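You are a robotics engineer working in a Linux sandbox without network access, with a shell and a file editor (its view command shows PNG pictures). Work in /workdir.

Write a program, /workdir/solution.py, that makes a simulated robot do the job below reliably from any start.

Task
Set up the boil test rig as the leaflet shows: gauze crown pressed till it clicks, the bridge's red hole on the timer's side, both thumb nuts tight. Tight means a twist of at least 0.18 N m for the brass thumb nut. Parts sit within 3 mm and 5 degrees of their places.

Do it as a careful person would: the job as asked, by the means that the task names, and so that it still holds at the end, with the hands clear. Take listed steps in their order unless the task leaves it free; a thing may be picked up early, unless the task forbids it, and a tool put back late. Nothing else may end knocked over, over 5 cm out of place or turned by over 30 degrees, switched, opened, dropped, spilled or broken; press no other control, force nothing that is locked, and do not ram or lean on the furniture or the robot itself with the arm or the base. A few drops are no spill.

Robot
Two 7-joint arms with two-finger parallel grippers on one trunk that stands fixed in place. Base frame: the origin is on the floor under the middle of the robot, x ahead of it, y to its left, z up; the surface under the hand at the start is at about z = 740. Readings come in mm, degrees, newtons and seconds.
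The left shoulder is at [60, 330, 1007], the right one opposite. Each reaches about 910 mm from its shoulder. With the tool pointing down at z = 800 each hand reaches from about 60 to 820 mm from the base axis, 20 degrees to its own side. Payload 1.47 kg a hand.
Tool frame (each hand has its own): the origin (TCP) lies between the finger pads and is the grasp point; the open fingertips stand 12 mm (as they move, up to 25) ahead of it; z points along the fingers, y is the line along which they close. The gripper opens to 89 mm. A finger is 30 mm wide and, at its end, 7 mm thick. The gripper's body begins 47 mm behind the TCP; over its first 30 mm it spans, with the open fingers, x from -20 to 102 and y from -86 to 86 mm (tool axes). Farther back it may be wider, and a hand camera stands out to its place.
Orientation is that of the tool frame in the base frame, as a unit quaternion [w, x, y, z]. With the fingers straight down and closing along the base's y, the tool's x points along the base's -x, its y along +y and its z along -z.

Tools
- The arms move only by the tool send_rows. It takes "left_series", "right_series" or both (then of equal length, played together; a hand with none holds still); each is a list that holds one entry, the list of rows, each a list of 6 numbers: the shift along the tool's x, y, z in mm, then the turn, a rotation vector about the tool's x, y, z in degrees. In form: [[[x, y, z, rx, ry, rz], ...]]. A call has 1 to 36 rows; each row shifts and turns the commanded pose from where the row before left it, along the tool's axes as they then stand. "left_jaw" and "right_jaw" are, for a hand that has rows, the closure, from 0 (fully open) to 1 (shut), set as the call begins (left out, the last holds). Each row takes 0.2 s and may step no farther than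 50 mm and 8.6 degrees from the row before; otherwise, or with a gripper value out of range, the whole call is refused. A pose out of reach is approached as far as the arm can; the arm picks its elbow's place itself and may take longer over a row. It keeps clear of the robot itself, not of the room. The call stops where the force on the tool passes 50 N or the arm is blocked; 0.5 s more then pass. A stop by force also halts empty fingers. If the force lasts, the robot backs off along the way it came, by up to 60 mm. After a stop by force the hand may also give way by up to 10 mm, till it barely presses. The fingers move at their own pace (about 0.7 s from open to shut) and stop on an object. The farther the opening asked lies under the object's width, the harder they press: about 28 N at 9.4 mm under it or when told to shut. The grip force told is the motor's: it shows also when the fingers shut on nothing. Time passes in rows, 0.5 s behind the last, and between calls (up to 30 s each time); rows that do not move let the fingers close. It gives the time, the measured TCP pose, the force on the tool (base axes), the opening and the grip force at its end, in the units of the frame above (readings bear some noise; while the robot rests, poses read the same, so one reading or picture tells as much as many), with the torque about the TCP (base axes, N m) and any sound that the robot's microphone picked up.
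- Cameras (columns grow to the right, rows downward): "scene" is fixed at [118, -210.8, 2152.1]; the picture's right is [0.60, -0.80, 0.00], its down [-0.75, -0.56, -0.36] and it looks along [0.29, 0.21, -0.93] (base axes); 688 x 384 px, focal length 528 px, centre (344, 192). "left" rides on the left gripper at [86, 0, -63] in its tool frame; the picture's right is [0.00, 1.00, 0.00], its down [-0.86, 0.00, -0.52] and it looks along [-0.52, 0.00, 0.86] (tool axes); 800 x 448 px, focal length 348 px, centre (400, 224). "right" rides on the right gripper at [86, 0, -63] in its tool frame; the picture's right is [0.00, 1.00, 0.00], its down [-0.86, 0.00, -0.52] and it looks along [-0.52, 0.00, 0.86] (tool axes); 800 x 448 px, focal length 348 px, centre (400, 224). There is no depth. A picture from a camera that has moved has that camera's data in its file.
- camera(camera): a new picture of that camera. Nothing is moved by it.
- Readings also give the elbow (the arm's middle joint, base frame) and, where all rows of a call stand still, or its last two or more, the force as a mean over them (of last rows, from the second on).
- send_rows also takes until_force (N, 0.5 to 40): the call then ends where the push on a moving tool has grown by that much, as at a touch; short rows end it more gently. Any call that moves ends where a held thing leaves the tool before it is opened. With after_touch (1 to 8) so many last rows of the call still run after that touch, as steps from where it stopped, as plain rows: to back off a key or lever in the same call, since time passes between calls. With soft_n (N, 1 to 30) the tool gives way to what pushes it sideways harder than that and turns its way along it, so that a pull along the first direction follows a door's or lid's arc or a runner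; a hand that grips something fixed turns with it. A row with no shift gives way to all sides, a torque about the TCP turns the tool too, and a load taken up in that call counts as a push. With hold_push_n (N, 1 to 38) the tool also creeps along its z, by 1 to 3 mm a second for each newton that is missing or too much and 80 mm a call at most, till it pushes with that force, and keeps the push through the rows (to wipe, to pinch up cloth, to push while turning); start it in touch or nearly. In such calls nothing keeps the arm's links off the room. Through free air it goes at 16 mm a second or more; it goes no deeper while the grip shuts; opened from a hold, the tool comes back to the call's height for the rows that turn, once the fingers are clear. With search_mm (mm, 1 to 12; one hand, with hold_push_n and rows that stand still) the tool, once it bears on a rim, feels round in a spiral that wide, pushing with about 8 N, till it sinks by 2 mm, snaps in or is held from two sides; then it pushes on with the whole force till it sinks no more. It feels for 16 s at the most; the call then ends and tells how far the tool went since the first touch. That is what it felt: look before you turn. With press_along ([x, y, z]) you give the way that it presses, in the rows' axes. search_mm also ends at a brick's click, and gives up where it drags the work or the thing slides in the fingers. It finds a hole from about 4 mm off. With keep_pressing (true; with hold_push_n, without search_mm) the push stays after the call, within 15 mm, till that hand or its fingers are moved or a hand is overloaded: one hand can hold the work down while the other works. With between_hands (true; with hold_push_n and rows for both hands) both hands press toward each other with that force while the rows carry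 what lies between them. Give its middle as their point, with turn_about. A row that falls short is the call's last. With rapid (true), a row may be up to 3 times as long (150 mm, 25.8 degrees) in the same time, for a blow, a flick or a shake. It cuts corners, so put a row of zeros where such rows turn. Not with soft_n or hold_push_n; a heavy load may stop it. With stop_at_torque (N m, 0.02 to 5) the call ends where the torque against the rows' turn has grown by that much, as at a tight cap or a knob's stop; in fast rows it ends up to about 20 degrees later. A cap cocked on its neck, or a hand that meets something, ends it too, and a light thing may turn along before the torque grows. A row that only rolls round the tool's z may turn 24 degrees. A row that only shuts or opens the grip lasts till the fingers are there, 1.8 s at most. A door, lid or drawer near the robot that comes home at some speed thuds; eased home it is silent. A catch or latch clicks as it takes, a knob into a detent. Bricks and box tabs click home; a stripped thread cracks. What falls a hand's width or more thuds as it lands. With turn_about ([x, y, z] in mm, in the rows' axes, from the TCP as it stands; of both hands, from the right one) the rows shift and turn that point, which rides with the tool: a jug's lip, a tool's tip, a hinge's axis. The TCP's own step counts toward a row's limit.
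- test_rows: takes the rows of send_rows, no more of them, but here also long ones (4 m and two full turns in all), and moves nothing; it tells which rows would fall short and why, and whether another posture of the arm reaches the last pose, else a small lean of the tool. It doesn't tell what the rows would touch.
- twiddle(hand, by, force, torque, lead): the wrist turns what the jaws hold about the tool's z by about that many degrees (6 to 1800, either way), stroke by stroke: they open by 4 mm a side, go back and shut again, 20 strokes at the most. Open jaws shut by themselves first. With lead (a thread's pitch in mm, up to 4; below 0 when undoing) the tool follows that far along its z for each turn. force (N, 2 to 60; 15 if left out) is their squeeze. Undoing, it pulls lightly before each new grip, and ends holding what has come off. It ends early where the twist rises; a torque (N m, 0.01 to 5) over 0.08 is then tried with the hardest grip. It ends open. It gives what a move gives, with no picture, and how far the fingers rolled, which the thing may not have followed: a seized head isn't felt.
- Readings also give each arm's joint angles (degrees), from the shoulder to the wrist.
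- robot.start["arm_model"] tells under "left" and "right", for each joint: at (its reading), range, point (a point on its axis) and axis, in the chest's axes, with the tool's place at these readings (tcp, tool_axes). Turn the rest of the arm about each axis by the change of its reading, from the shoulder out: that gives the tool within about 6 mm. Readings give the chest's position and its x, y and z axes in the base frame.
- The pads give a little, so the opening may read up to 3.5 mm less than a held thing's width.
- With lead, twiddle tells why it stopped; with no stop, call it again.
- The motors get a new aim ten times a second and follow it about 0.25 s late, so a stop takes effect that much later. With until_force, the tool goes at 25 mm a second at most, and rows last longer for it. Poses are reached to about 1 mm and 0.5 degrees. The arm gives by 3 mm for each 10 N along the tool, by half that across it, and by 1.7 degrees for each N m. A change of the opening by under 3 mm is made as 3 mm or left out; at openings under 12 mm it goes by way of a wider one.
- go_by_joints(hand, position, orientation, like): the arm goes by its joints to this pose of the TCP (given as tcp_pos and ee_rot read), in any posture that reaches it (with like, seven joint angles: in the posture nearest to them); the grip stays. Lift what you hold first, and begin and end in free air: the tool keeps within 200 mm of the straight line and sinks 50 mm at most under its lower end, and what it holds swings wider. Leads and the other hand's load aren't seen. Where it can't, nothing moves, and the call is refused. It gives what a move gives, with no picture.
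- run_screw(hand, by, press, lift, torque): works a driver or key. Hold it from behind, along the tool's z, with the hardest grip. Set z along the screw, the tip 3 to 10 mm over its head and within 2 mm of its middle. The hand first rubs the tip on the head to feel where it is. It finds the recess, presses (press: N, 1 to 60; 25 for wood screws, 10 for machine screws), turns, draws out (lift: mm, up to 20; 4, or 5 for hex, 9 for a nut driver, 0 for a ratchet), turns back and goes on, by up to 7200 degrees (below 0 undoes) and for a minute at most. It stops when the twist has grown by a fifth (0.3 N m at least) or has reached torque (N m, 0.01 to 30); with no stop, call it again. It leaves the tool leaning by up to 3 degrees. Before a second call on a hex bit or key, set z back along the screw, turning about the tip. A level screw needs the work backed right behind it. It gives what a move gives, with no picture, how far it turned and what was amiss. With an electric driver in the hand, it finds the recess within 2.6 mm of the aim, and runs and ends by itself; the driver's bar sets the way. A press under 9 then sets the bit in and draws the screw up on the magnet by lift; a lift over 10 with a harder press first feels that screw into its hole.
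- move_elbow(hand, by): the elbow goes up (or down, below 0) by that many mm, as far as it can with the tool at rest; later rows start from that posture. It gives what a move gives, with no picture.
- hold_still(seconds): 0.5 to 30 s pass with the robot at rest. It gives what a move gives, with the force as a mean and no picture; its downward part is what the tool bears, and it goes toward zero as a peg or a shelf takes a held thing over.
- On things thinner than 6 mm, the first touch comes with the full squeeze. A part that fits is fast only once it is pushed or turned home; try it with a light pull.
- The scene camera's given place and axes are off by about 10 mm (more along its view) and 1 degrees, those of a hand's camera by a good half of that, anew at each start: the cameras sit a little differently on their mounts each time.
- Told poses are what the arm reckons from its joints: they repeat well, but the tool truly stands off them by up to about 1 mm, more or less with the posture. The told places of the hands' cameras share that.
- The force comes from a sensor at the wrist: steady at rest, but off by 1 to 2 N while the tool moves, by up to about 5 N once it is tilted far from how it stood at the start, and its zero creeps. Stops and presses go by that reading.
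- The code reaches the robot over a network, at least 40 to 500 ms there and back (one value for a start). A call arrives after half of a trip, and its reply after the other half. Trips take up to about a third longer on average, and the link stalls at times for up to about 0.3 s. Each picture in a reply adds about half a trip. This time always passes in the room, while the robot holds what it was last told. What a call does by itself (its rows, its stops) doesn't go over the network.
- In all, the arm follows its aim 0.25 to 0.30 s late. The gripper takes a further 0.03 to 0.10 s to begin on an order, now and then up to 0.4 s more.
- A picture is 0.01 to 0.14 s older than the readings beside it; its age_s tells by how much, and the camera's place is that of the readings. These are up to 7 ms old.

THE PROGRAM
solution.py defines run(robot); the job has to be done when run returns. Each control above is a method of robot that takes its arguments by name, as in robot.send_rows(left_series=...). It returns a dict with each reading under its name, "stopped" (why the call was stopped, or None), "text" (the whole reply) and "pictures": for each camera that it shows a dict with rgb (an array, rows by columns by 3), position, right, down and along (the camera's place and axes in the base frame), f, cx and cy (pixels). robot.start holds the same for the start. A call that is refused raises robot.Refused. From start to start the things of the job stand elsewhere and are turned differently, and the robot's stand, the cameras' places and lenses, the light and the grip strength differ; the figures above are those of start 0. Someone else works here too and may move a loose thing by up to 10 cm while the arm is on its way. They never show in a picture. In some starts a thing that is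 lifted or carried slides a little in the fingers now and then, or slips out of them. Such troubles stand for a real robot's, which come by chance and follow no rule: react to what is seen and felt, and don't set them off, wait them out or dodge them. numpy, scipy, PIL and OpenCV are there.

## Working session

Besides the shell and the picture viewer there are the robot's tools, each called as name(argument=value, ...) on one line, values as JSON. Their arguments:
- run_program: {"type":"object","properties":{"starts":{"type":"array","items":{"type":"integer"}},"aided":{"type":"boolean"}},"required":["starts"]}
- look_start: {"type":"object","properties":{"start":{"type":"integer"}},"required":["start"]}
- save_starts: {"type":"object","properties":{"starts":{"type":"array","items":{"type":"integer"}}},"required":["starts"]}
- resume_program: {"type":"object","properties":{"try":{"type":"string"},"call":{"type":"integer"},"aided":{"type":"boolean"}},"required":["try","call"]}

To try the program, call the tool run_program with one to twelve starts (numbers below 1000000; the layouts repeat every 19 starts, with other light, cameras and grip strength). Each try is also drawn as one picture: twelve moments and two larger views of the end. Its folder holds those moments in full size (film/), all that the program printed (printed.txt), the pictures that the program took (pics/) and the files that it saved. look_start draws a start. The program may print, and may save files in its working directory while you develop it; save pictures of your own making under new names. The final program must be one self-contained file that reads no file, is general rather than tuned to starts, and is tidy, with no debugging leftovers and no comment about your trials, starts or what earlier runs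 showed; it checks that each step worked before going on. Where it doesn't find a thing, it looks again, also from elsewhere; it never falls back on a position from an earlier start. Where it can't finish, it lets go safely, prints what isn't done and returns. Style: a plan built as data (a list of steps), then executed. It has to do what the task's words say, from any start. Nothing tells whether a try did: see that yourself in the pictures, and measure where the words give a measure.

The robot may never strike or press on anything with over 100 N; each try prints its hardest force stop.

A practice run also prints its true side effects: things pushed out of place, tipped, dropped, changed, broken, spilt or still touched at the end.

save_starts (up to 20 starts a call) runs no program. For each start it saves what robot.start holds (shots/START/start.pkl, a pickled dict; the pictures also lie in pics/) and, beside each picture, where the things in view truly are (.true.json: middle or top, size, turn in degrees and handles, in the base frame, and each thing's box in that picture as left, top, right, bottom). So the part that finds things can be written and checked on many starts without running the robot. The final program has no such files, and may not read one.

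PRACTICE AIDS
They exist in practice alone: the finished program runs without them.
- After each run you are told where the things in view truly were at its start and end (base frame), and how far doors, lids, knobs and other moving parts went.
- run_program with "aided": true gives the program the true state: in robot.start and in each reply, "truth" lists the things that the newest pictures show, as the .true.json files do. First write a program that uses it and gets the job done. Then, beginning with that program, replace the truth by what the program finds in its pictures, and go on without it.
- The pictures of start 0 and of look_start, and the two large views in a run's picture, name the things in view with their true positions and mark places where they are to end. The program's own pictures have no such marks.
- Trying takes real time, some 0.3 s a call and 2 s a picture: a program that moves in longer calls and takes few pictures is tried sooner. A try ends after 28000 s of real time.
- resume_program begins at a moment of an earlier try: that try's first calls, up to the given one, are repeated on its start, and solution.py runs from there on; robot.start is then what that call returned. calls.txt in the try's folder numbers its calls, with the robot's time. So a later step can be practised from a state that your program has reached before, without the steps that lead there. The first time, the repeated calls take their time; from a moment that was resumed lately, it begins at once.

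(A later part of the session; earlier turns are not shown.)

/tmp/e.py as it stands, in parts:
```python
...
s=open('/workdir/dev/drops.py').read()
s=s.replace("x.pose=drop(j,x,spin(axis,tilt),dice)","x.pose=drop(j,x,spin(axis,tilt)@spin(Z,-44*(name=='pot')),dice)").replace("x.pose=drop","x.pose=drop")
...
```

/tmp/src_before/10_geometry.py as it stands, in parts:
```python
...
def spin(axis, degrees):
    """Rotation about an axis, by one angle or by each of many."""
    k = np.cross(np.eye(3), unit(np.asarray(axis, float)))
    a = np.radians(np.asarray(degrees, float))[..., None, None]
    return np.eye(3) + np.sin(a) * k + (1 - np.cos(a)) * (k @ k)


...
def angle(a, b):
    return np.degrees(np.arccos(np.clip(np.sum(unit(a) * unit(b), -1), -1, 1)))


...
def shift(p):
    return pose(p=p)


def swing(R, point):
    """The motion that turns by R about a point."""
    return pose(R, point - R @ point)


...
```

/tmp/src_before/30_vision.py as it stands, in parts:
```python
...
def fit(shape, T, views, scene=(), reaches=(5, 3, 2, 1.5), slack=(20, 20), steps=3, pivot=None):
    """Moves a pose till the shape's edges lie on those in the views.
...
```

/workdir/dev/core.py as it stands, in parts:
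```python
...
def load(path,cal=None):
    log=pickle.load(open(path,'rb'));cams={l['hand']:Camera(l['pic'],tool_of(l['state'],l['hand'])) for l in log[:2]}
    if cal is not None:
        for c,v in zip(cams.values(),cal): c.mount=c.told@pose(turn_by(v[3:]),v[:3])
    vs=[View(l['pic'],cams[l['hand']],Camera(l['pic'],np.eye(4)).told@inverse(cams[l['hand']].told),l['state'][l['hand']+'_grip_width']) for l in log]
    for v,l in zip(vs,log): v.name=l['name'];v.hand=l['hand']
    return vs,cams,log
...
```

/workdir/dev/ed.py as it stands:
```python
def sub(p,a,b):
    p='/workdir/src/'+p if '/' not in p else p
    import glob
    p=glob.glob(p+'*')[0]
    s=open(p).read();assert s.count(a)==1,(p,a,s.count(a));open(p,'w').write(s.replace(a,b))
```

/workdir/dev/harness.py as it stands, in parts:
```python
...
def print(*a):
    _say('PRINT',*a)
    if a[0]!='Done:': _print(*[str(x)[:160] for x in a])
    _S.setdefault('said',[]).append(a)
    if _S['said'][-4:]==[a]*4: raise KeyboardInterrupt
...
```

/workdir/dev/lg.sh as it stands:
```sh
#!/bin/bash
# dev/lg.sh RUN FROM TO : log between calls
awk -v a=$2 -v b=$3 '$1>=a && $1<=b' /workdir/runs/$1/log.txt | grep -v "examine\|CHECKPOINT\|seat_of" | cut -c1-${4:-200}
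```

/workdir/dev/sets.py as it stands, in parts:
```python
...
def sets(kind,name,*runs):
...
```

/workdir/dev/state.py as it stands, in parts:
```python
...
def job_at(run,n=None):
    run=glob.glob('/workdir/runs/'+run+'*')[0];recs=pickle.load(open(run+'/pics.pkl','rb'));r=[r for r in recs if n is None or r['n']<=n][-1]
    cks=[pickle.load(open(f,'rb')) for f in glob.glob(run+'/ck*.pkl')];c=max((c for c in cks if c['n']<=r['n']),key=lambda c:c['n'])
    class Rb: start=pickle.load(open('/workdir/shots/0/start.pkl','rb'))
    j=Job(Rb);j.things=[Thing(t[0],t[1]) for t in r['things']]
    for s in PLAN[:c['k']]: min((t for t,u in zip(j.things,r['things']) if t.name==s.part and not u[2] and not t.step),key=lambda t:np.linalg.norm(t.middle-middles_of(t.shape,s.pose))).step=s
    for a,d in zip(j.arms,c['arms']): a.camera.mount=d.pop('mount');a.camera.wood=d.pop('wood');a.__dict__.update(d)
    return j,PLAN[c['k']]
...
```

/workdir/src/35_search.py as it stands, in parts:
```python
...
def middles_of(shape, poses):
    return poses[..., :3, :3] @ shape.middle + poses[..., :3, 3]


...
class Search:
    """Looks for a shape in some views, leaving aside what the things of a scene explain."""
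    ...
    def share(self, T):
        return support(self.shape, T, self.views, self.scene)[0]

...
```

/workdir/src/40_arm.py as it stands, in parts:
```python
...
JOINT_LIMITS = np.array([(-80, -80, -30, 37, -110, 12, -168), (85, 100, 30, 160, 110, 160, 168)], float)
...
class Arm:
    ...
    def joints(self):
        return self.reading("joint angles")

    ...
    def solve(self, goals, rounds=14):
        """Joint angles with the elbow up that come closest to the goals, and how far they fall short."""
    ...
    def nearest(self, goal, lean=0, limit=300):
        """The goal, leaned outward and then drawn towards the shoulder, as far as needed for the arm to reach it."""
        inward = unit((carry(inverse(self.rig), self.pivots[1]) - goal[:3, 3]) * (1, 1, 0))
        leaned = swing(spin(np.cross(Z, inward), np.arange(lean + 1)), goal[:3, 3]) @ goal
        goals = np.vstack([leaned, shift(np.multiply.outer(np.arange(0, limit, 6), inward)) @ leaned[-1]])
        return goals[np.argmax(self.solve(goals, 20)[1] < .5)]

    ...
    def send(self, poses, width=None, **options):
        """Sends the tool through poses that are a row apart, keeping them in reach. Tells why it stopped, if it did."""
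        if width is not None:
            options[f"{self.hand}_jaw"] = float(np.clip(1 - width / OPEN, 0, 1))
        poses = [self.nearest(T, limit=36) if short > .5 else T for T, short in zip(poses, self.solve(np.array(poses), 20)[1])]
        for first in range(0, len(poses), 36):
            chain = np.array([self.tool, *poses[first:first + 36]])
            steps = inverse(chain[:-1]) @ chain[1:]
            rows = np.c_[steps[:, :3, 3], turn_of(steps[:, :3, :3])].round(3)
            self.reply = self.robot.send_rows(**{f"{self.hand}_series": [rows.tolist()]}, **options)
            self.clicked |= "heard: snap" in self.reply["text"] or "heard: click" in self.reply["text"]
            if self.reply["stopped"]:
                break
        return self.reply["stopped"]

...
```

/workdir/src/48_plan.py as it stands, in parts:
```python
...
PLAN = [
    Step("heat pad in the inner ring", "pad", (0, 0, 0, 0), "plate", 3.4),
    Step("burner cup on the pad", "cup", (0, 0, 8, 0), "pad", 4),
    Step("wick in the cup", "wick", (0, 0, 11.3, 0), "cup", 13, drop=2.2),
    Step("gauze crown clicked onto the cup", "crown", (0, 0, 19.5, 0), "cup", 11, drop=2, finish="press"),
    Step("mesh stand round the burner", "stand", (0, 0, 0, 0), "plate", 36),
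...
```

run_program(starts=[95,96,99,100,101,103,105,106,108,109,112], aided=true)

```text
start 95: the program ran to its end; ended at 1977 s after 661 calls; force stops 0; side effects: none; picture: runs/033_start95/film.png
truly, at the start (base frame, mm): cream heat pad middle [424.0, 417.0, 755.0], turned -118.0 degrees; blue burner cup middle [419.0, 334.0, 756.0], turned -12.0 degrees; black felt wick middle [503.0, 410.0, 763.0], turned -173.0 degrees; tall mesh pot stand middle [616.0, 389.0, 784.0], turned 75.0 degrees; tapered test pot middle [479.0, -173.0, 781.0], turned -105.0 degrees; vented test pot lid middle [448.0, -296.0, 764.0], turned 43.0 degrees; half windscreen middle [776.0, 301.0, 791.0], turned 49.0 degrees; half windscreen middle [690.0, -162.0, 794.0], turned 70.0 degrees; square post middle [580.0, -205.0, 831.0], turned -90.0 degrees; square post middle [580.0, -275.0, 831.0], turned -90.0 degrees; thermometer bridge middle [535.0, 50.0, 757.0], turned -90.0 degrees; blue dial thermometer middle [612.0, -316.0, 769.0], turned 179.0 degrees; red dial thermometer middle [722.0, -290.0, 810.0], turned -90.0 degrees; yellow timer middle [480.0, -57.0, 761.0], turned -47.0 degrees; gauze crown middle [606.0, 293.0, 760.0], turned -123.0 degrees; brass thumb nut middle [480.0, 130.0, 759.0], turned 135.0 degrees
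truly, at the end (base frame, mm): cream heat pad middle [666.0, 50.0, 768.0], turned 84.0 degrees; tall mesh pot stand middle [666.0, 50.0, 794.0], turned 90.0 degrees; tapered test pot middle [674.0, 51.0, 847.0], turned -90.0 degrees; vented test pot lid middle [666.0, 51.0, 882.0], turned -88.0 degrees; half windscreen middle [641.0, 49.0, 808.0], turned 89.0 degrees; half windscreen middle [697.0, 50.0, 804.0], turned -90.0 degrees; square post middle [665.0, -45.0, 841.0], turned -1.0 degrees; square post middle [665.0, 146.0, 841.0], turned -1.0 degrees; thermometer bridge middle [666.0, 51.0, 907.0], turned -90.0 degrees; blue dial thermometer middle [667.0, 50.0, 883.0], turned 174.0 degrees; red dial thermometer middle [667.0, 3.0, 872.0], turned -88.0 degrees; yellow timer middle [612.0, -40.0, 771.0], turned -90.0 degrees; brass thumb nut middle [665.0, -46.0, 919.0], turned 109.0 degrees; brass thumb nut middle [665.0, 146.0, 919.0], turned 5.0 degrees
calls 661 sim 1977 real 3294 cpu 288

start 96: the program ran to its end; ended at 1942 s after 677 calls; force stops 0; side effects: none; picture: runs/033_start96/film.png
truly, at the start (base frame, mm): cream heat pad middle [378.0, 224.0, 756.0], turned 140.0 degrees; blue burner cup middle [412.0, 487.0, 758.0], turned 38.0 degrees; black felt wick middle [498.0, 487.0, 760.0], turned 149.0 degrees; tall mesh pot stand middle [530.0, 400.0, 784.0], turned -90.0 degrees; tapered test pot middle [364.0, -84.0, 776.0], turned 163.0 degrees; vented test pot lid middle [433.0, -200.0, 764.0], turned -90.0 degrees; half windscreen middle [690.0, 368.0, 791.0], turned -18.0 degrees; half windscreen middle [758.0, -133.0, 768.0], turned -106.0 degrees; square post middle [530.0, -155.0, 831.0], turned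 -90.0 degrees; square post middle [530.0, -225.0, 831.0], turned -90.0 degrees; thermometer bridge middle [485.0, 100.0, 757.0], turned -90.0 degrees; blue dial thermometer middle [571.0, -191.0, 769.0], turned 104.0 degrees; red dial thermometer middle [579.0, -245.0, 755.0], turned -15.0 degrees; yellow timer middle [412.0, -271.0, 761.0], turned -108.0 degrees; gauze crown middle [483.0, 286.0, 760.0], turned 121.0 degrees; brass thumb nut middle [438.0, 364.0, 759.0], turned -150.0 degrees
truly, at the end (base frame, mm): cream heat pad middle [616.0, 100.0, 768.0], turned -33.0 degrees; blue burner cup middle [615.0, 100.0, 778.0], turned -86.0 degrees; tall mesh pot stand middle [616.0, 100.0, 794.0], turned -90.0 degrees; tapered test pot middle [624.0, 100.0, 847.0], turned -90.0 degrees; vented test pot lid middle [616.0, 100.0, 882.0], turned 109.0 degrees; half windscreen middle [647.0, 100.0, 804.0], turned -90.0 degrees; half windscreen middle [583.0, 100.0, 804.0], turned 90.0 degrees; square post middle [615.0, 195.0, 841.0], turned -91.0 degrees; square post middle [615.0, 5.0, 841.0], turned -92.0 degrees; thermometer bridge middle [616.0, 100.0, 907.0], turned -90.0 degrees; blue dial thermometer middle [616.0, 101.0, 883.0], turned -151.0 degrees; red dial thermometer middle [616.0, 54.0, 872.0], turned 101.0 degrees; yellow timer middle [562.0, 10.0, 771.0], turned -90.0 degrees; gauze crown middle [615.0, 100.0, 790.0], turned 118.0 degrees; brass thumb nut middle [615.0, 5.0, 919.0], turned -65.0 degrees; brass thumb nut middle [615.0, 195.0, 919.0], turned 59.0 degrees
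calls 677 sim 1942 real 3345 cpu 326

start 99: the program ran to its end; ended at 1714 s after 585 calls; force stops 0; side effects: none; picture: runs/033_start99/film.png
truly, at the start (base frame, mm): cream heat pad middle [465.0, 63.0, 758.0], turned 150.0 degrees; blue burner cup middle [419.0, 184.0, 756.0], turned 164.0 degrees; black felt wick middle [480.0, 301.0, 756.0], turned -167.0 degrees; tall mesh pot stand middle [639.0, 302.0, 779.0], turned -38.0 degrees; tapered test pot middle [449.0, -276.0, 781.0], turned -155.0 degrees; vented test pot lid middle [450.0, -422.0, 764.0], turned -67.0 degrees; half windscreen middle [709.0, 143.0, 794.0], turned 154.0 degrees; half windscreen middle [679.0, -336.0, 794.0], turned 65.0 degrees; square post middle [580.0, -355.0, 831.0], turned -90.0 degrees; square post middle [580.0, -425.0, 831.0], turned -90.0 degrees; thermometer bridge middle [535.0, -100.0, 757.0], turned -90.0 degrees; blue dial thermometer middle [656.0, -440.0, 799.0], turned -90.0 degrees; red dial thermometer middle [722.0, -440.0, 810.0], turned -90.0 degrees; yellow timer middle [550.0, -490.0, 756.0], turned -180.0 degrees; gauze crown middle [583.0, 155.0, 760.0], turned 67.0 degrees; brass thumb nut middle [470.0, -55.0, 759.0], turned -90.0 degrees
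truly, at the end (base frame, mm): tall mesh pot stand middle [665.0, -99.0, 794.0], turned -90.0 degrees; tapered test pot middle [672.0, -98.0, 847.0], turned -90.0 degrees; vented test pot lid middle [665.0, -99.0, 882.0], turned 84.0 degrees; half windscreen middle [634.0, -99.0, 804.0], turned 90.0 degrees; half windscreen middle [697.0, -99.0, 804.0], turned -90.0 degrees; square post middle [665.0, -194.0, 841.0], turned -91.0 degrees; square post middle [665.0, -4.0, 841.0], turned 179.0 degrees; thermometer bridge middle [666.0, -99.0, 907.0], turned -90.0 degrees; blue dial thermometer middle [666.0, -100.0, 883.0], turned -149.0 degrees; red dial thermometer middle [666.0, -146.0, 872.0], turned -17.0 degrees; yellow timer middle [612.0, -189.0, 771.0], turned -90.0 degrees; brass thumb nut middle [665.0, -4.0, 919.0], turned 85.0 degrees; brass thumb nut middle [665.0, -194.0, 919.0], turned -64.0 degrees
calls 585 sim 1714 real 2993 cpu 271

start 100: the program ran to its end; ended at 2150 s after 684 calls; force stops 0; side effects: none; picture: runs/033_start100/film.png
truly, at the start (base frame, mm): cream heat pad middle [329.0, 39.0, 756.0], turned 84.0 degrees; blue burner cup middle [376.0, 207.0, 760.0], turned -113.0 degrees; black felt wick middle [528.0, 121.0, 763.0], turned -112.0 degrees; tall mesh pot stand middle [513.0, 202.0, 784.0], turned -7.0 degrees; tapered test pot middle [358.0, -279.0, 781.0], turned 102.0 degrees; vented test pot lid middle [360.0, -381.0, 764.0], turned -72.0 degrees; half windscreen middle [645.0, 137.0, 790.0], turned -126.0 degrees; half windscreen middle [646.0, -330.0, 794.0], turned 119.0 degrees; square post middle [480.0, -355.0, 831.0], turned -90.0 degrees; square post middle [480.0, -425.0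, 831.0], turned -90.0 degrees; thermometer bridge middle [435.0, -100.0, 757.0], turned -90.0 degrees; blue dial thermometer middle [508.0, -499.0, 757.0], turned -135.0 degrees; red dial thermometer middle [622.0, -440.0, 810.0], turned -90.0 degrees; yellow timer middle [473.0, -492.0, 757.0], turned -52.0 degrees; gauze crown middle [508.0, 298.0, 755.0], turned 90.0 degrees; brass thumb nut middle [404.0, 128.0, 759.0], turned -61.0 degrees
truly, at the end (base frame, mm): cream heat pad middle [566.0, -99.0, 768.0], turned 95.0 degrees; tall mesh pot stand middle [565.0, -100.0, 794.0], turned 90.0 degrees; tapered test pot middle [573.0, -100.0, 847.0], turned -90.0 degrees; vented test pot lid middle [565.0, -99.0, 882.0], turned 41.0 degrees; half windscreen middle [533.0, -100.0, 804.0], turned 90.0 degrees; half windscreen middle [598.0, -100.0, 804.0], turned -90.0 degrees; square post middle [565.0, -194.0, 841.0], turned -91.0 degrees; square post middle [565.0, -5.0, 841.0], turned -2.0 degrees; thermometer bridge middle [566.0, -99.0, 907.0], turned -90.0 degrees; blue dial thermometer middle [566.0, -99.0, 883.0], turned 19.0 degrees; red dial thermometer middle [566.0, -146.0, 872.0], turned -45.0 degrees; yellow timer middle [512.0, -190.0, 771.0], turned -90.0 degrees; brass thumb nut middle [565.0, -5.0, 919.0], turned 27.0 degrees; brass thumb nut middle [565.0, -194.0, 919.0], turned 89.0 degrees
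pot on the stand: the pot does not show where it was
calls 684 sim 2150 real 3555 cpu 332

start 101: the program ran to its end; ended at 1813 s after 644 calls; force stops 0; side effects: none; picture: runs/033_start101/film.png
truly, at the start (base frame, mm): cream heat pad middle [437.0, 218.0, 758.0], turned 11.0 degrees; blue burner cup middle [495.0, 450.0, 755.0], turned -22.0 degrees; black felt wick middle [371.0, 416.0, 758.0], turned -172.0 degrees; tall mesh pot stand middle [524.0, 337.0, 784.0], turned 26.0 degrees; tapered test pot middle [464.0, -133.0, 781.0], turned -5.0 degrees; vented test pot lid middle [410.0, -272.0, 764.0], turned 167.0 degrees; half windscreen middle [666.0, 333.0, 794.0], turned 17.0 degrees; half windscreen middle [741.0, -27.0, 782.0], turned -91.0 degrees; square post middle [530.0, -205.0, 831.0], turned -90.0 degrees; square post middle [530.0, -275.0, 831.0], turned -90.0 degrees; thermometer bridge middle [485.0, 50.0, 757.0], turned -90.0 degrees; blue dial thermometer middle [572.0, -297.0, 761.0], turned -5.0 degrees; red dial thermometer middle [671.0, -290.0, 810.0], turned -90.0 degrees; yellow timer middle [496.0, -321.0, 761.0], turned 12.0 degrees; gauze crown middle [557.0, 211.0, 760.0], turned 89.0 degrees; brass thumb nut middle [367.0, 212.0, 747.0], turned 5.0 degrees
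truly, at the end (base frame, mm): cream heat pad middle [616.0, 50.0, 768.0], turned 78.0 degrees; tall mesh pot stand middle [615.0, 50.0, 794.0], turned -90.0 degrees; tapered test pot middle [624.0, 50.0, 847.0], turned -90.0 degrees; vented test pot lid middle [616.0, 50.0, 882.0], turned 95.0 degrees; half windscreen middle [648.0, 50.0, 804.0], turned -91.0 degrees; half windscreen middle [584.0, 50.0, 804.0], turned 90.0 degrees; square post middle [615.0, 145.0, 841.0], turned -1.0 degrees; square post middle [615.0, -45.0, 841.0], turned -92.0 degrees; thermometer bridge middle [615.0, 49.0, 907.0], turned -91.0 degrees; blue dial thermometer middle [615.0, 50.0, 883.0], turned 176.0 degrees; red dial thermometer middle [615.0, 2.0, 872.0], turned -108.0 degrees; yellow timer middle [562.0, -40.0, 771.0], turned -90.0 degrees; brass thumb nut middle [615.0, -45.0, 919.0], turned 107.0 degrees; brass thumb nut middle [615.0, 145.0, 919.0], turned 35.0 degrees
near windscreen in the groove: the screen does not go into its seat
calls 644 sim 1813 real 3142 cpu 267

start 103: the program ran to its end; ended at 1895 s after 654 calls; force stops 0; side effects: none; picture: runs/033_start103/film.png
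truly, at the start (base frame, mm): cream heat pad middle [362.0, 142.0, 758.0], turned 99.0 degrees; blue burner cup middle [383.0, 273.0, 760.0], turned -90.0 degrees; black felt wick middle [326.0, 374.0, 759.0], turned 12.0 degrees; tall mesh pot stand middle [480.0, 300.0, 784.0], turned -90.0 degrees; tapered test pot middle [330.0, -137.0, 782.0], turned -120.0 degrees; vented test pot lid middle [403.0, -357.0, 764.0], turned -162.0 degrees; half windscreen middle [583.0, 303.0, 794.0], turned -71.0 degrees; half windscreen middle [587.0, -171.0, 794.0], turned -173.0 degrees; square post middle [480.0, -255.0, 831.0], turned -90.0 degrees; square post middle [480.0, -325.0, 831.0], turned -90.0 degrees; thermometer bridge middle [435.0, 0.0, 757.0], turned -90.0 degrees; blue dial thermometer middle [556.0, -340.0, 799.0], turned -90.0 degrees; red dial thermometer middle [415.0, -282.0, 762.0], turned 83.0 degrees; yellow timer middle [450.0, -146.0, 761.0], turned 83.0 degrees; gauze crown middle [361.0, 61.0, 760.0], turned -120.0 degrees; brass thumb nut middle [538.0, 175.0, 759.0], turned 123.0 degrees
truly, at the end (base frame, mm): tall mesh pot stand middle [566.0, 1.0, 794.0], turned -90.0 degrees; tapered test pot middle [573.0, 0.0, 847.0], turned -90.0 degrees; vented test pot lid middle [565.0, 0.0, 882.0], turned -37.0 degrees; half windscreen middle [534.0, 1.0, 804.0], turned 90.0 degrees; half windscreen middle [597.0, 0.0, 804.0], turned -90.0 degrees; square post middle [565.0, 95.0, 841.0], turned 178.0 degrees; square post middle [565.0, -94.0, 841.0], turned -92.0 degrees; thermometer bridge middle [566.0, 0.0, 907.0], turned -90.0 degrees; blue dial thermometer middle [566.0, 0.0, 883.0], turned -160.0 degrees; red dial thermometer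 middle [567.0, -46.0, 872.0], turned -174.0 degrees; yellow timer middle [513.0, -90.0, 771.0], turned -90.0 degrees; brass thumb nut middle [565.0, 95.0, 919.0], turned -82.0 degrees; brass thumb nut middle [565.0, -94.0, 919.0], turned 31.0 degrees
wick in the cup: the wick slipped out of the fingers
calls 654 sim 1895 real 3277 cpu 314

start 105: the program ran to its end; ended at 2113 s after 686 calls; force stops 0; side effects: none; picture: runs/033_start105/film.png
truly, at the start (base frame, mm): cream heat pad middle [525.0, 150.0, 758.0], turned 92.0 degrees; blue burner cup middle [533.0, 223.0, 760.0], turned -90.0 degrees; black felt wick middle [472.0, 297.0, 758.0], turned -123.0 degrees; tall mesh pot stand middle [629.0, 321.0, 784.0], turned -8.0 degrees; tapered test pot middle [498.0, -193.0, 781.0], turned 150.0 degrees; vented test pot lid middle [543.0, -403.0, 764.0], turned -78.0 degrees; half windscreen middle [752.0, 206.0, 794.0], turned 50.0 degrees; half windscreen middle [823.0, -207.0, 790.0], turned 177.0 degrees; square post middle [630.0, -305.0, 831.0], turned -90.0 degrees; square post middle [630.0, -375.0, 831.0], turned -90.0 degrees; thermometer bridge middle [585.0, -50.0, 757.0], turned -90.0 degrees; blue dial thermometer middle [686.0, -331.0, 769.0], turned -149.0 degrees; red dial thermometer middle [772.0, -390.0, 810.0], turned -90.0 degrees; yellow timer middle [662.0, -245.0, 761.0], turned 141.0 degrees; gauze crown middle [635.0, 197.0, 760.0], turned -73.0 degrees; brass thumb nut middle [509.0, 53.0, 759.0], turned -4.0 degrees
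truly, at the end (base frame, mm): tall mesh pot stand middle [716.0, -50.0, 794.0], turned 90.0 degrees; tapered test pot middle [724.0, -50.0, 847.0], turned -90.0 degrees; vented test pot lid middle [716.0, -49.0, 882.0], turned 52.0 degrees; half windscreen middle [683.0, -49.0, 804.0], turned 90.0 degrees; half windscreen middle [747.0, -50.0, 804.0], turned -90.0 degrees; square post middle [715.0, 46.0, 841.0], turned 179.0 degrees; square post middle [715.0, -145.0, 841.0], turned 179.0 degrees; thermometer bridge middle [715.0, -49.0, 907.0], turned -89.0 degrees; blue dial thermometer middle [716.0, -48.0, 883.0], turned -55.0 degrees; red dial thermometer middle [716.0, -96.0, 872.0], turned -67.0 degrees; yellow timer middle [663.0, -139.0, 771.0], turned -90.0 degrees; brass thumb nut middle [715.0, 46.0, 919.0], turned 162.0 degrees; brass thumb nut middle [715.0, -145.0, 919.0], turned 154.0 degrees
far windscreen in the groove: the screen has slid too far in the fingers
blue thermometer in the blue hole: stopped in row 6 (right hand): the held thing left the tool; the commanded pose is now the measured one
calls 686 sim 2113 real 3589 cpu 344

start 106: the program ran to its end; ended at 2035 s after 643 calls; force stops 0; side effects: none; picture: runs/033_start106/film.png
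truly, at the start (base frame, mm): cream heat pad middle [424.0, 225.0, 755.0], turned 11.0 degrees; blue burner cup middle [556.0, 449.0, 755.0], turned -125.0 degrees; black felt wick middle [422.0, 352.0, 758.0], turned 20.0 degrees; tall mesh pot stand middle [636.0, 346.0, 784.0], turned -148.0 degrees; tapered test pot middle [451.0, -93.0, 781.0], turned 90.0 degrees; vented test pot lid middle [448.0, -245.0, 764.0], turned -62.0 degrees; half windscreen middle [728.0, 250.0, 794.0], turned -91.0 degrees; half windscreen middle [707.0, -171.0, 794.0], turned -86.0 degrees; square post middle [580.0, -205.0, 831.0], turned -90.0 degrees; square post middle [580.0, -275.0, 831.0], turned -90.0 degrees; thermometer bridge middle [548.0, 78.0, 757.0], turned 93.0 degrees; blue dial thermometer middle [696.0, -176.0, 799.0], turned -38.0 degrees; red dial thermometer middle [722.0, -290.0, 810.0], turned -90.0 degrees; yellow timer middle [624.0, -123.0, 761.0], turned -58.0 degrees; gauze crown middle [457.0, 83.0, 760.0], turned 151.0 degrees; brass thumb nut middle [490.0, 271.0, 759.0], turned 90.0 degrees
truly, at the end (base frame, mm): tall mesh pot stand middle [665.0, 50.0, 794.0], turned -90.0 degrees; tapered test pot middle [673.0, 50.0, 847.0], turned -90.0 degrees; vented test pot lid middle [665.0, 50.0, 882.0], turned 161.0 degrees; half windscreen middle [698.0, 50.0, 804.0], turned -90.0 degrees; half windscreen middle [633.0, 50.0, 804.0], turned 90.0 degrees; square post middle [665.0, 145.0, 841.0], turned -91.0 degrees; square post middle [665.0, -45.0, 841.0], turned -2.0 degrees; thermometer bridge middle [666.0, 51.0, 907.0], turned -90.0 degrees; blue dial thermometer middle [666.0, 50.0, 883.0], turned 67.0 degrees; red dial thermometer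 middle [666.0, 3.0, 872.0], turned -87.0 degrees; yellow timer middle [612.0, -40.0, 771.0], turned -90.0 degrees; brass thumb nut middle [665.0, -45.0, 919.0], turned -147.0 degrees; brass thumb nut middle [665.0, 145.0, 919.0], turned 50.0 degrees
gauze crown clicked onto the cup: the crown does not show where it was
calls 643 sim 2035 real 3585 cpu 325

start 108: the program ran to its end; ended at 2247 s after 756 calls; force stops 0; side effects: none; picture: runs/033_start108/film.png
truly, at the start (base frame, mm): cream heat pad middle [433.0, 235.0, 758.0], turned -90.0 degrees; blue burner cup middle [394.0, 314.0, 760.0], turned 20.0 degrees; black felt wick middle [376.0, 400.0, 759.0], turned 108.0 degrees; tall mesh pot stand middle [574.0, 272.0, 784.0], turned -133.0 degrees; tapered test pot middle [389.0, -89.0, 781.0], turned 134.0 degrees; vented test pot lid middle [462.0, -259.0, 764.0], turned 86.0 degrees; half windscreen middle [687.0, 255.0, 794.0], turned -98.0 degrees; half windscreen middle [712.0, -139.0, 791.0], turned 148.0 degrees; square post middle [530.0, -205.0, 831.0], turned -90.0 degrees; square post middle [530.0, -275.0, 831.0], turned -90.0 degrees; thermometer bridge middle [485.0, 50.0, 757.0], turned -90.0 degrees; blue dial thermometer middle [606.0, -290.0, 799.0], turned -90.0 degrees; red dial thermometer middle [582.0, -207.0, 762.0], turned 12.0 degrees; yellow timer middle [481.0, -336.0, 759.0], turned -143.0 degrees; gauze crown middle [564.0, 436.0, 758.0], turned -103.0 degrees; brass thumb nut middle [436.0, 163.0, 759.0], turned -41.0 degrees
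truly, at the end (base frame, mm): cream heat pad middle [616.0, 50.0, 768.0], turned -152.0 degrees; tall mesh pot stand middle [615.0, 51.0, 794.0], turned -90.0 degrees; tapered test pot middle [623.0, 51.0, 847.0], turned -90.0 degrees; vented test pot lid middle [615.0, 51.0, 882.0], turned -30.0 degrees; half windscreen middle [647.0, 50.0, 804.0], turned -90.0 degrees; half windscreen middle [583.0, 51.0, 804.0], turned 90.0 degrees; square post middle [615.0, 145.0, 841.0], turned -1.0 degrees; square post middle [615.0, -45.0, 841.0], turned -91.0 degrees; thermometer bridge middle [615.0, 51.0, 907.0], turned -90.0 degrees; blue dial thermometer middle [615.0, 50.0, 883.0], turned -163.0 degrees; red dial thermometer middle [616.0, 3.0, 872.0], turned -169.0 degrees; yellow timer middle [563.0, -40.0, 771.0], turned -90.0 degrees; gauze crown middle [615.0, 50.0, 790.0], turned 38.0 degrees; brass thumb nut middle [615.0, -45.0, 919.0], turned -99.0 degrees; brass thumb nut middle [615.0, 145.0, 919.0], turned -99.0 degrees
heat pad in the inner ring: the pad does not go into its seat
calls 756 sim 2247 real 3790 cpu 389

start 109: the program ran to its end; ended at 1897 s after 663 calls; force stops 0; side effects: none; picture: runs/033_start109/film.png
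truly, at the start (base frame, mm): cream heat pad middle [383.0, 135.0, 758.0], turned -90.0 degrees; blue burner cup middle [342.0, 231.0, 760.0], turned 180.0 degrees; black felt wick middle [555.0, 315.0, 763.0], turned -94.0 degrees; tall mesh pot stand middle [477.0, 190.0, 784.0], turned 174.0 degrees; tapered test pot middle [391.0, -240.0, 781.0], turned -90.0 degrees; vented test pot lid middle [362.0, -372.0, 764.0], turned -135.0 degrees; half windscreen middle [633.0, 192.0, 794.0], turned 138.0 degrees; half windscreen middle [664.0, -235.0, 790.0], turned -3.0 degrees; square post middle [480.0, -305.0, 831.0], turned -90.0 degrees; square post middle [480.0, -375.0, 831.0], turned -90.0 degrees; thermometer bridge middle [435.0, -50.0, 757.0], turned -90.0 degrees; blue dial thermometer middle [567.0, -364.0, 769.0], turned -96.0 degrees; red dial thermometer middle [622.0, -390.0, 810.0], turned -90.0 degrees; yellow timer middle [473.0, -246.0, 761.0], turned 158.0 degrees; gauze crown middle [387.0, 336.0, 758.0], turned 4.0 degrees; brass thumb nut middle [317.0, 141.0, 747.0], turned -125.0 degrees
truly, at the end (base frame, mm): tall mesh pot stand middle [566.0, -50.0, 794.0], turned 90.0 degrees; tapered test pot middle [574.0, -49.0, 847.0], turned -87.0 degrees; vented test pot lid middle [566.0, -50.0, 882.0], turned -138.0 degrees; half windscreen middle [533.0, -50.0, 804.0], turned 90.0 degrees; half windscreen middle [598.0, -51.0, 804.0], turned -91.0 degrees; square post middle [565.0, -145.0, 841.0], turned -91.0 degrees; square post middle [565.0, 46.0, 841.0], turned 179.0 degrees; thermometer bridge middle [566.0, -49.0, 907.0], turned -90.0 degrees; blue dial thermometer middle [565.0, -49.0, 883.0], turned -60.0 degrees; red dial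 thermometer middle [566.0, -95.0, 872.0], turned 2.0 degrees; gauze crown middle [565.0, -50.0, 790.0], turned 97.0 degrees; brass thumb nut middle [565.0, -145.0, 919.0], turned 148.0 degrees; brass thumb nut middle [565.0, 46.0, 919.0], turned -74.0 degrees
far windscreen in the groove: the screen does not show where it was
calls 663 sim 1897 real 3441 cpu 341

start 112: the program ran to its end; ended at 5234 s after 1552 calls; force stops 0; side effects: none; picture: runs/033_start112/film.png
truly, at the start (base frame, mm): cream heat pad middle [433.0, 185.0, 758.0], turned -90.0 degrees; blue burner cup middle [435.0, 292.0, 760.0], turned -11.0 degrees; black felt wick middle [420.0, 113.0, 763.0], turned 139.0 degrees; tall mesh pot stand middle [557.0, 316.0, 784.0], turned -36.0 degrees; tapered test pot middle [399.0, -185.0, 781.0], turned 114.0 degrees; vented test pot lid middle [433.0, -300.0, 764.0], turned -90.0 degrees; half windscreen middle [766.0, 306.0, 768.0], turned -89.0 degrees; half windscreen middle [690.0, -226.0, 794.0], turned -88.0 degrees; square post middle [530.0, -255.0, 831.0], turned -90.0 degrees; square post middle [530.0, -325.0, 831.0], turned -90.0 degrees; thermometer bridge middle [485.0, 0.0, 757.0], turned -90.0 degrees; blue dial thermometer middle [591.0, -309.0, 762.0], turned -37.0 degrees; red dial thermometer middle [673.0, -340.0, 810.0], turned -90.0 degrees; yellow timer middle [441.0, -372.0, 761.0], turned -70.0 degrees; gauze crown middle [569.0, 187.0, 760.0], turned 8.0 degrees; brass thumb nut middle [420.0, 45.0, 759.0], turned -90.0 degrees
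truly, at the end (base frame, mm): cream heat pad middle [605.0, 1.0, 768.0], turned 168.0 degrees; blue burner cup middle [606.0, 1.0, 778.0], turned -141.0 degrees; tall mesh pot stand middle [606.0, 2.0, 794.0], turned -91.0 degrees; tapered test pot middle [613.0, 1.0, 847.0], turned -92.0 degrees; vented test pot lid middle [605.0, 2.0, 882.0], turned 95.0 degrees; half windscreen middle [573.0, 2.0, 804.0], turned 89.0 degrees; half windscreen middle [637.0, 1.0, 804.0], turned -91.0 degrees; square post middle [607.0, 96.0, 841.0], turned -3.0 degrees; square post middle [602.0, -94.0, 841.0], turned -93.0 degrees; thermometer bridge middle [605.0, 1.0, 907.0], turned -91.0 degrees; blue dial thermometer middle [452.0, -103.0, 769.0], turned 45.0 degrees; red dial thermometer middle [653.0, -340.0, 810.0], turned -91.0 degrees; yellow timer middle [421.0, -366.0, 761.0], turned -71.0 degrees; gauze crown middle [606.0, 1.0, 790.0], turned 53.0 degrees; brass thumb nut middle [607.0, 96.0, 919.0], turned 92.0 degrees; brass thumb nut middle [602.0, -94.0, 919.0], turned -124.0 degrees
left thumb nut tight: stopped in row 10 (left hand): the held thing left the tool; the commanded pose is now the measured one
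blue thermometer in the blue hole: the screen has left its seat
near windscreen in the groove: the post has left its seat
near windscreen in the groove: the nut has left its seat
near windscreen in the groove: the screen has left its seat
far windscreen in the groove: the post has left its seat
far windscreen in the groove: the nut has left its seat
far windscreen in the groove: the bridge has left its seat
far windscreen in the groove: the lid has left its seat
lid on the pot: the lid is not to be found
lid on the pot: the pot has left its seat
pot on the stand: the pot is not to be found
pot on the stand: the pot is not to be found
pot on the stand: the pot is not to be found
pot on the stand: the pot is not to be found
calls 1552 sim 5233 real 7084 cpu 1429
```

```bash
cd /workdir; grep -n "PRINT" runs/033_start112/log.txt | sed -n '11,19p' | cut -c1-140; n=$(grep "Done: right thumb" runs/033_start112/log.txt | head -1 | awk '{print $1}'); dev/lg.sh 033_start112 $((n-8)) $((n+75)) 190 | head -60
```

```text
300: 469 PRINT Done: right post in its socket
319: 492 PRINT Done: bridge on the posts, red hole on the timer's side
335: 509 PRINT left thumb nut tight: stopped in row 10 (left hand): the held thing left the tool; the commanded pose is now the measured one
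381: 571 PRINT Done: left thumb nut tight
427: 631 PRINT Done: right thumb nut tight
451: 675 PRINT blue thermometer in the blue hole: the screen has left its seat
460: 702 PRINT near windscreen in the groove: the post has left its seat
466: 724 PRINT near windscreen in the groove: the nut has left its seat
480: 759 PRINT near windscreen in the groove: the screen has left its seat
 625 . r right_jaw=0.84 p [0.8 -96. 204.9] F [0.4 -0.2 -0.7] w 13.5 0.0
 626 . r until_force=9.0 p [1.9 -94.7 190. ] F [-0.2 -1.5 5.4] w 13.5 0.5
 631 < check <nut [-0.1 -95.2 158.4] t0> off 0.2 0.1 err[-0.1 -0.1 0.7] t0/0 0.57/168 0.25 0.40 0.25 0.47 0.57 0.34
 631 PRINT Done: right thumb nut tight
 631 > do 'blue thermomet' [1937s/3303s]
 637 < locate 3views <blue [-43. -337.5 6.5] t80>err[0.5 -0.1 0.3] t80/79
 637 > take Move(right blue c20.5 w12 p77 lean62/0 STAGE) [1956s/3343s]
 639 support 0.68/99 [3.6 -270.5 -8.3]
 640 . r until_force=5 p [-64.5 -324.2 28.5] F [-0.8 -0.9 -1.4] w 20.4 0.1
 641 . r right_jaw=0.98 p [-76.3 -324.2 32. ] F [9.1 -1.7 -0.3] w 12.0 23.3
 642 < inspect [-32.2 -25. 88.1 34.5 106.5 107.2] err[1.7 -3.1 -7.7] t80/82 0.10/60 0.10 0.14 0.11 0.27 0.27 0.32
 643 . r until_force=12 p [-86. -324. 55.2] F [-9.1 0.4 -4.4] w 12.0 24.1
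 644 < inspect [-31.5 -24.9 88.2 33.8 107.4 105.3] err[0.8 -1. -5.6] t80/79 0.16/55 0.17 0.54 0.25 0.24 0.25 0.17
 644 > lay right [-131. -129.1 39. 166.3 68.9 0. ] 12.00 [1987s/3384s]
 646 . r until_force=3.0 p [-130.9 -129.3 41.8] F [0.6 0. -0.2] w 12.0 23.5 stopped in row 14 TOUCH
 646 < lower 8.76 
 647 . r right_jaw=0.72 p [-130.9 -129.3 41.8] F [0.6 -0.3 -0.8] w 25.2 0.0
 654 < locate 3views <blue [-137.8 -127.9 7. ] t91>err[0.3 0.2 0.7] t91/90
 654 MISSING <post [-0.7 -95.1 79.4] t0> err[12.3 -1. -0.5] t0/0
 661 MISSING <timer [-174. -372.2 -1.6] t0> err[19.6 -5.8 -0.5] t0/0
 667 < locate 3views <timer [-193.1 -366.4 -0.9] t0>err[0.4 0. 0.3] t0/0
 667 MISSING <screen [-37.6 0.3 42.7] t0> err[11.2 -1.6 -0.5] t0/0
 675 MISSING <screen [-37.6 0.3 42.7] t0> err[11.2 -1.6 -0.5] t0/0
 675 PRINT blue thermometer in the blue hole: the screen has left its seat
 675 > do 'near windscree' [2079s/3483s]
 683 < locate 3views <screen [-48.3 2.6 43.3] t0>err[0.5 0.5 0.1] t0/0
 683 MISSING <post [-0.7 -95.1 79.4] t0> err[12.3 -1. -0.5] t0/0
 692 MISSING <post [0. 94.9 78.9] t0> err[8.3 -1. -1. ] t0/0
 695 . l go_by_joints p [-56.8 74.1 239.7] F [-0.3 0.6 -0.3] w 88.8 0.0
 702 MISSING <post [0. 94.9 78.9] t0> err[8.3 -1. -1. ] t0/0
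 702 PRINT near windscreen in the groove: the post has left its seat
```

```bash
cd /workdir; a=$(grep "Done: far wind" runs/033_start95/log.txt | head -1 | awk '{print $1}'); b=$(grep "Done: near wind" runs/033_start95/log.txt | head -1 | awk '{print $1}'); dev/lg.sh 033_start95 $((b-22)) $((b)) 190 | head -30; grep "MISSING" runs/033_start95/log.txt | head
```

```text
 301 < inspect [59. -3.4 98.8 104.3 -123.7 20.1] err[-2.6 1. -1.8] t0/5 0.39/82 0.42 0.45 0.39 0.42 0.44 0.42
 302 . l until_force=3.0 p [-59.7 3.5 104.5] F [-0.7 -0.7 0.2] w 3.9 25.4 stopped in row 8 TOUCH
 302 < lower 5.66 
 304 < inspect [59. -3.4 98.8 104.3 -123.7 20.1] err[-1.8 0.6 -1.9] t0/4 0.42/82 0.47 0.49 0.43 0.38 0.36 0.49
 305 . l until_force=3.0 p [-58.5 2.9 103.8] F [-0.5 -0.6 0.3] w 3.9 24.5 stopped in row 8 TOUCH
 305 < lower 4.96 
 307 < inspect [59. -3.4 98.8 104.3 -123.7 20.1] err[-2.4 1.3 -3. ] t0/4 0.39/83 0.42 0.44 0.41 0.42 0.43 0.46
 308 . l until_force=3.0 p [-59.4 1.7 104.7] F [-0.5 -0.2 0.3] w 3.9 25.4 stopped in row 8 TOUCH
 308 < lower 5.86 
 310 < inspect [59. -3.4 98.8 104.3 -123.7 20.1] err[-2.5 1.2 -2.2] t0/5 0.47/84 0.50 0.52 0.48 0.45 0.40 0.50
 311 . l until_force=3.0 p [-58.4 5. 104. ] F [-0.6 -0.3 0.4] w 3.9 25.6 stopped in row 8 TOUCH
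 311 < lower 5.16 
 313 < inspect [59. -3.4 98.8 104.3 -123.7 20.1] err[-2.8 1.5 -2. ] t0/5 0.42/83 0.46 0.50 0.45 0.49 0.43 0.49
 314 . l until_force=3.0 p [-57.4 3.3 102.7] F [-0.7 -0.9 0. ] w 3.9 25.4 stopped in row 9 TOUCH
 314 < lower 3.86 
 315 . l until_force=9.0 p [-56.5 3.9 100.1] F [-1.6 1.4 5.9] w 3.9 25.9
 316 . l left_jaw=0.9 p [-56.3 3.6 100.2] F [-0.7 -0.4 -0.6] w 8.1 0.0
 323 < check <screen [-38.5 -0.1 43.2] t1> off 1.3 1.2 err[-7. 2.1 -4.2] t1/10 0.46/340 0.36 0.38 0.31 0.40 0.41 0.38
 323 PRINT Done: near windscreen in the groove
 323 > do 'left post in i' [813s/1449s]
 353 MISSING <screen [-38.5 -0.1 43.2] t1> err[-7. 2.1 -4.2] t1/10
 533 MISSING <screen [-38.5 -0.1 43.2] t1> err[-8. 1.1 -4.2] t1/10
 562 MISSING <screen [-38.5 -0.1 43.2] t1> err[-8. 1.1 -4.2] t1/10
 625 MISSING <screen [-38.5 -0.1 43.2] t1> err[-8. 1.1 -4.2] t1/10
 653 MISSING <red [1.5 -46.7 154.4] t0> err[-0.7 0.5 0.3] t0/0
```

```bash
cd /workdir; grep -h "< check <screen" runs/03[013]*/log.txt | sed 's/.*err/err/' | awk '{for(i=1;i<=NF;i++) if($i ~ /^0\.[0-9]+\/[0-9]+$/){split($i,a,"/"); m=a[1]; for(k=i+1;k<=NF;k++) if($k>m) m=$k; printf "%s ", m}}' | tr ' ' '\n' | sort | head -12 | tr '\n' ' '; echo; sed -n '/def near/,/def best/p;/def seated/,/^$/p;/def share/,/^$/p' src/35_search.py | head -60; cat > /tmp/t.py <<'E'
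exec(open('/workdir/dev/core.py').read());exec(open('/workdir/dev/state.py').read())
recs=pickle.load(open('/workdir/runs/033_start112/pics.pkl','rb'))
j,step=job_at('033_start112',642);a=j.arms[0]
for r in recs:
    if 638<r['n']<645:
        for d in (0,12,22): print(r['n'],d,*[x.round(1) for x in a.solve((shift(d*X)@r['tool'])[None],20)])
E
OMP_NUM_THREADS=1 python3 /tmp/t.py; cat dev/sets.py | head -30
```

```text
0.43 0.46 0.50 0.50 0.50 0.50 0.53 0.53 0.54 0.56 0.56 0.56 
    def share(self, T):
        return support(self.shape, T, self.views, self.scene)[0]

    def near(self, T):
        """The best pose close to one that is roughly known."""
        middle, dice = middles_of(self.shape, T), np.random.default_rng(1)
        R = turn_by(dice.normal(0, min(15, 500 / self.shape.radius), (3000, 3)))
        poses = shift(middle + dice.normal(0, 5, (3000, 3))) @ pose(R) @ shift(-middle) @ T
        return self.choose(self.best([poses], False, 4)[0], self.polish(T))

    def seated(self, seat):
    def seated(self, seat):
        """The best pose within the play that a seat leaves."""
        """The best pose within the play that a seat leaves."""
        poses = [fit(self.shape, seat, self.views, self.scene, (4, 3, 2, 1.5), (.6, .6))]
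        poses = [fit(self.shape, seat, self.views, self.scene, (4, 3, 2, 1.5), (.6, .6))]
        poses += [fit(self.shape, shift((x, y, 0)) @ seat, self.views, self.scene, (2, 1.5, 1.5), (.6, .6), 2)
        poses += [fit(self.shape, shift((x, y, 0)) @ seat, self.views, self.scene, (2, 1.5, 1.5), (.6, .6), 2)
                  for x, y in product((-1.6, 0, 1.6), repeat=2)]
                  for x, y in product((-1.6, 0, 1.6), repeat=2)]
        return self.choose(max(poses, key=lambda T: self.share(T) - apart(T, seat)[0] / 50))[0]
        return self.choose(max(poses, key=lambda T: self.share(T) - apart(T, seat)[0] / 50))[0]
639 0 [[  23.    15.8    0.   142.6 -103.4   55.1  144.2]] [0.]
639 12 [[  22.2   17.1    0.   140.5 -103.7   54.6  143.3]] [0.]
639 22 [[  21.5   18.2    0.   138.8 -103.9   54.2  142.6]] [0.]
642 0 [[  18.4   19.3    0.   141.2 -110.    54.2  148.7]] [5.2]
642 12 [[  17.7   20.5    0.   139.  -110.    53.7  147.8]] [5.7]
642 22 [[  17.1   21.6    0.   137.2 -110.    53.2  147. ]] [5.9]
644 0 [[  18.3   13.4    0.   143.5 -106.7   52.   142.5]] [0.]
644 12 [[  17.6   14.8    0.   141.3 -106.8   51.5  141.7]] [0.]
644 22 [[  17.1   16.     0.   139.5 -106.9   51.1  141. ]] [0.]
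"""recorded view sets: sets(kind, name, runs) yields (run, n, T_after, views, scene, truth)"""
import re
def sets(kind,name,*runs):
    for run in sorted(sum([glob.glob('/workdir/runs/'+r+'*') for r in runs],[])):
        if not os.path.exists(run+'/pics.pkl'): continue
        log=open(run+'/log.txt').read();run=run.split('/')[-1];P=runpics(run);ns=[r['n'] for r in P.recs]
        for m in re.finditer(r'(\d+) +< '+('locate 3views' if kind=='locate' else kind)+' <'+name+r' \[([^\]]*)\]',log):
            n=int(m[1]);mid=np.array(m[2].split(),float)
            if n not in ns[:-1]: continue
            i=ns.index(n);vs=[P[k] for k in ns[i-(2 if kind=='locate' else 1):i+1]];things=P.recs[i+1]['things']
            k=min((k for k,t in enumerate(things) if t[0]==name),key=lambda k:np.linalg.norm(middles_of(SHAPES[name],things[k][1])-mid))
            tr=[t for t in P.recs[i]['truth'] or [] if NAMES.get(t['name'])==name]
            yield run.replace('_start','/'),n,things[k][1],vs,[(SHAPES[t[0]],t[1]) for j,t in enumerate(P.recs[i]['things']) if j!=k],tr
            P.clear()
```

```bash
cd /workdir; python3 - <<'E'
exec(open('/workdir/dev/ed.py').read())
sub('40','''        poses = [self.nearest(T, limit=36) if short > .5 else T for T, short in zip(poses, self.solve(np.array(poses), 20)[1])]
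''','''        joints, short = self.solve(np.array(poses), 20)
        beyond = (short > 4) & (joints[:, 3] < JOINT_LIMITS[0, 3] + 1)
        poses = [self.nearest(T, limit=36) if far else T for T, far in zip(poses, beyond)]
''')
E
cat > /tmp/t.py <<'E'
exec(open('/workdir/dev/core.py').read());exec(open('/workdir/dev/sets.py').read())
for run,n,T,vs,scene,tr in sets('check','screen',*sys.argv[1:]):
    t0=time.time();s=Search('screen',vs,scene);seat=PLAN[7 if middles_of(s.shape,T)[0]>0 else 8].pose
    seeds=seat@np.array([swing(spin(Y,a),(x,0,0)) for a,x in ((-4,0),(-8,0),(-12,0),(4,58),(8,58),(12,58))]+[swing(spin(X,a),(0,-58*np.sign(a),0)) for a in (4,-4)])
    P=[fit(s.shape,U,vs,scene,(5,3,2,1.5),(3,3)) for U in seeds]
    print(run,n,'%.2f'%s.share(T),[t['tilt'] for t in tr],*['%.2f/%.0f'%(s.share(U),angle(U[:3,2],Z)) for U in P],'%.0fs'%(time.time()-t0),flush=True)
E
(OMP_NUM_THREADS=1 timeout 60 python3 /tmp/t.py 033_start96 033_start99 033_start101 033_start103 2>&1 | cut -c1-200 | head -12) & OMP_NUM_THREADS=1 timeout 60 python3 /tmp/t.py 033_start95 033_start105 033_start106 033_start108 2>&1 | cut -c1-200 | head -12; wait; sed -n '/^def fit/,/^def /p' src/30_vision.py | head -30
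```

```text
033/105 309 0.57 [0, 0] 0.36/4 0.29/9 0.27/12 0.34/4 0.32/7 0.27/12 0.41/4 0.35/2 0s
033/105 336 0.65 [0, 0] 0.40/4 0.26/8 0.24/13 0.31/5 0.23/8 0.16/12 0.39/3 0.34/3 0s
033/106 309 0.68 [0, 0] 0.37/5 0.28/8 0.23/12 0.40/3 0.33/7 0.30/12 0.40/4 0.42/3 0s
033/106 336 0.66 [0, 0] 0.35/3 0.28/8 0.26/12 0.42/3 0.29/8 0.30/11 0.32/4 0.24/4 0s
033/108 430 0.62 [0, 10] 0.37/3 0.26/8 0.25/12 0.34/3 0.24/8 0.19/13 0.32/3 0.35/5 0s
033/108 457 0.59 [0, 0] 0.31/2 0.20/8 0.19/12 0.43/1 0.24/7 0.16/13 0.32/2 0.31/2 0s
033/95 282 0.63 [9, 0] 0.38/4 0.25/9 0.25/12 0.34/4 0.25/8 0.30/12 0.38/4 0.35/4 0s
033/95 323 0.46 [10, 0] 0.32/4 0.27/8 0.30/12 0.30/3 0.31/7 0.31/11 0.29/3 0.33/3 0s
033/101 289 0.66 [0, 0] 0.33/4 0.26/8 0.28/12 0.35/3 0.27/8 0.24/12 0.28/3 0.41/4 0s
033/101 365 0.56 [0, 0] 0.36/3 0.28/8 0.25/12 0.37/3 0.24/7 0.24/12 0.29/4 0.50/2 0s
033/103 320 0.66 [0, 0] 0.38/4 0.30/8 0.28/12 0.37/3 0.29/8 0.22/12 0.42/4 0.32/3 0s
033/103 352 0.59 [0, 0] 0.35/3 0.30/8 0.29/12 0.43/3 0.32/7 0.30/12 0.26/5 0.43/2 0s
033/96 306 0.50 [0, 90] 0.37/5 0.31/9 0.20/12 0.31/2 0.20/7 0.17/12 0.33/4 0.31/4 0s
033/96 373 0.58 [0, 0] 0.30/3 0.23/7 0.22/12 0.34/3 0.24/8 0.20/11 0.27/3 0.33/3 1s
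033/99 288 0.58 [0, 0] 0.40/3 0.32/9 0.25/12 0.33/4 0.26/7 0.27/12 0.40/3 0.28/5 0s
033/99 317 0.63 [0, 0] 0.30/3 0.23/8 0.21/12 0.43/3 0.29/8 0.23/12 0.28/4 0.43/2 0s
def fit(shape, T, views, scene=(), reaches=(5, 3, 2, 1.5), slack=(20, 20), steps=3, pivot=None):
    """Moves a pose till the shape's edges lie on those in the views.

    slack is how far (mm, degrees) the pose may be off at the pivot, for all axes alike or for each of the six.
    A seventh unknown lets the outline swell or shrink a little, as it does with blur.
    """
    first = T
    stiff = 1 / np.r_[np.repeat(slack, 6 // len(slack)), .25] ** 2
    middle = shape.middle if pivot is None else carry(inverse(T), pivot)
    for reach in reaches:
        lines = [(view, edges, *view.match(edges, T, reach)[:3])
                 for view in views for edges in [view.edges(shape, T, scene)] if len(edges)]
        for _ in range(steps):
            centre = carry(T, middle)
            gone = np.r_[centre - carry(first, middle), turn_of(T[:3, :3] @ first[:3, :3].T), 0]
            H, g = np.diag(stiff), stiff * gone
            for view, edges, found, normal, strength in lines:
                points = carry(T, edges[:, :3])
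                outward = np.sign(((found - view.project(carry(T, shape.middle))[0]) * normal).sum(1)) * (edges[:, 6] == 0)
                error, slope, _ = view.misfit(points, found, normal)
                slope = slope @ view.pose[:3, :3].T
                J = np.c_[slope, np.radians(np.cross(points - centre, slope)), outward]
                weight = strength / (1 + (error / (.35 * reach)) ** 2) ** 2
                H, g = H + J.T @ (J * weight[:, None]), g + J.T @ (weight * error)
            step = -np.linalg.solve(H, g)
            T = shift(step[:3]) @ swing(turn_by(step[3:6]), centre) @ T
    return T


def support(shape, T, views, scene=()):
```

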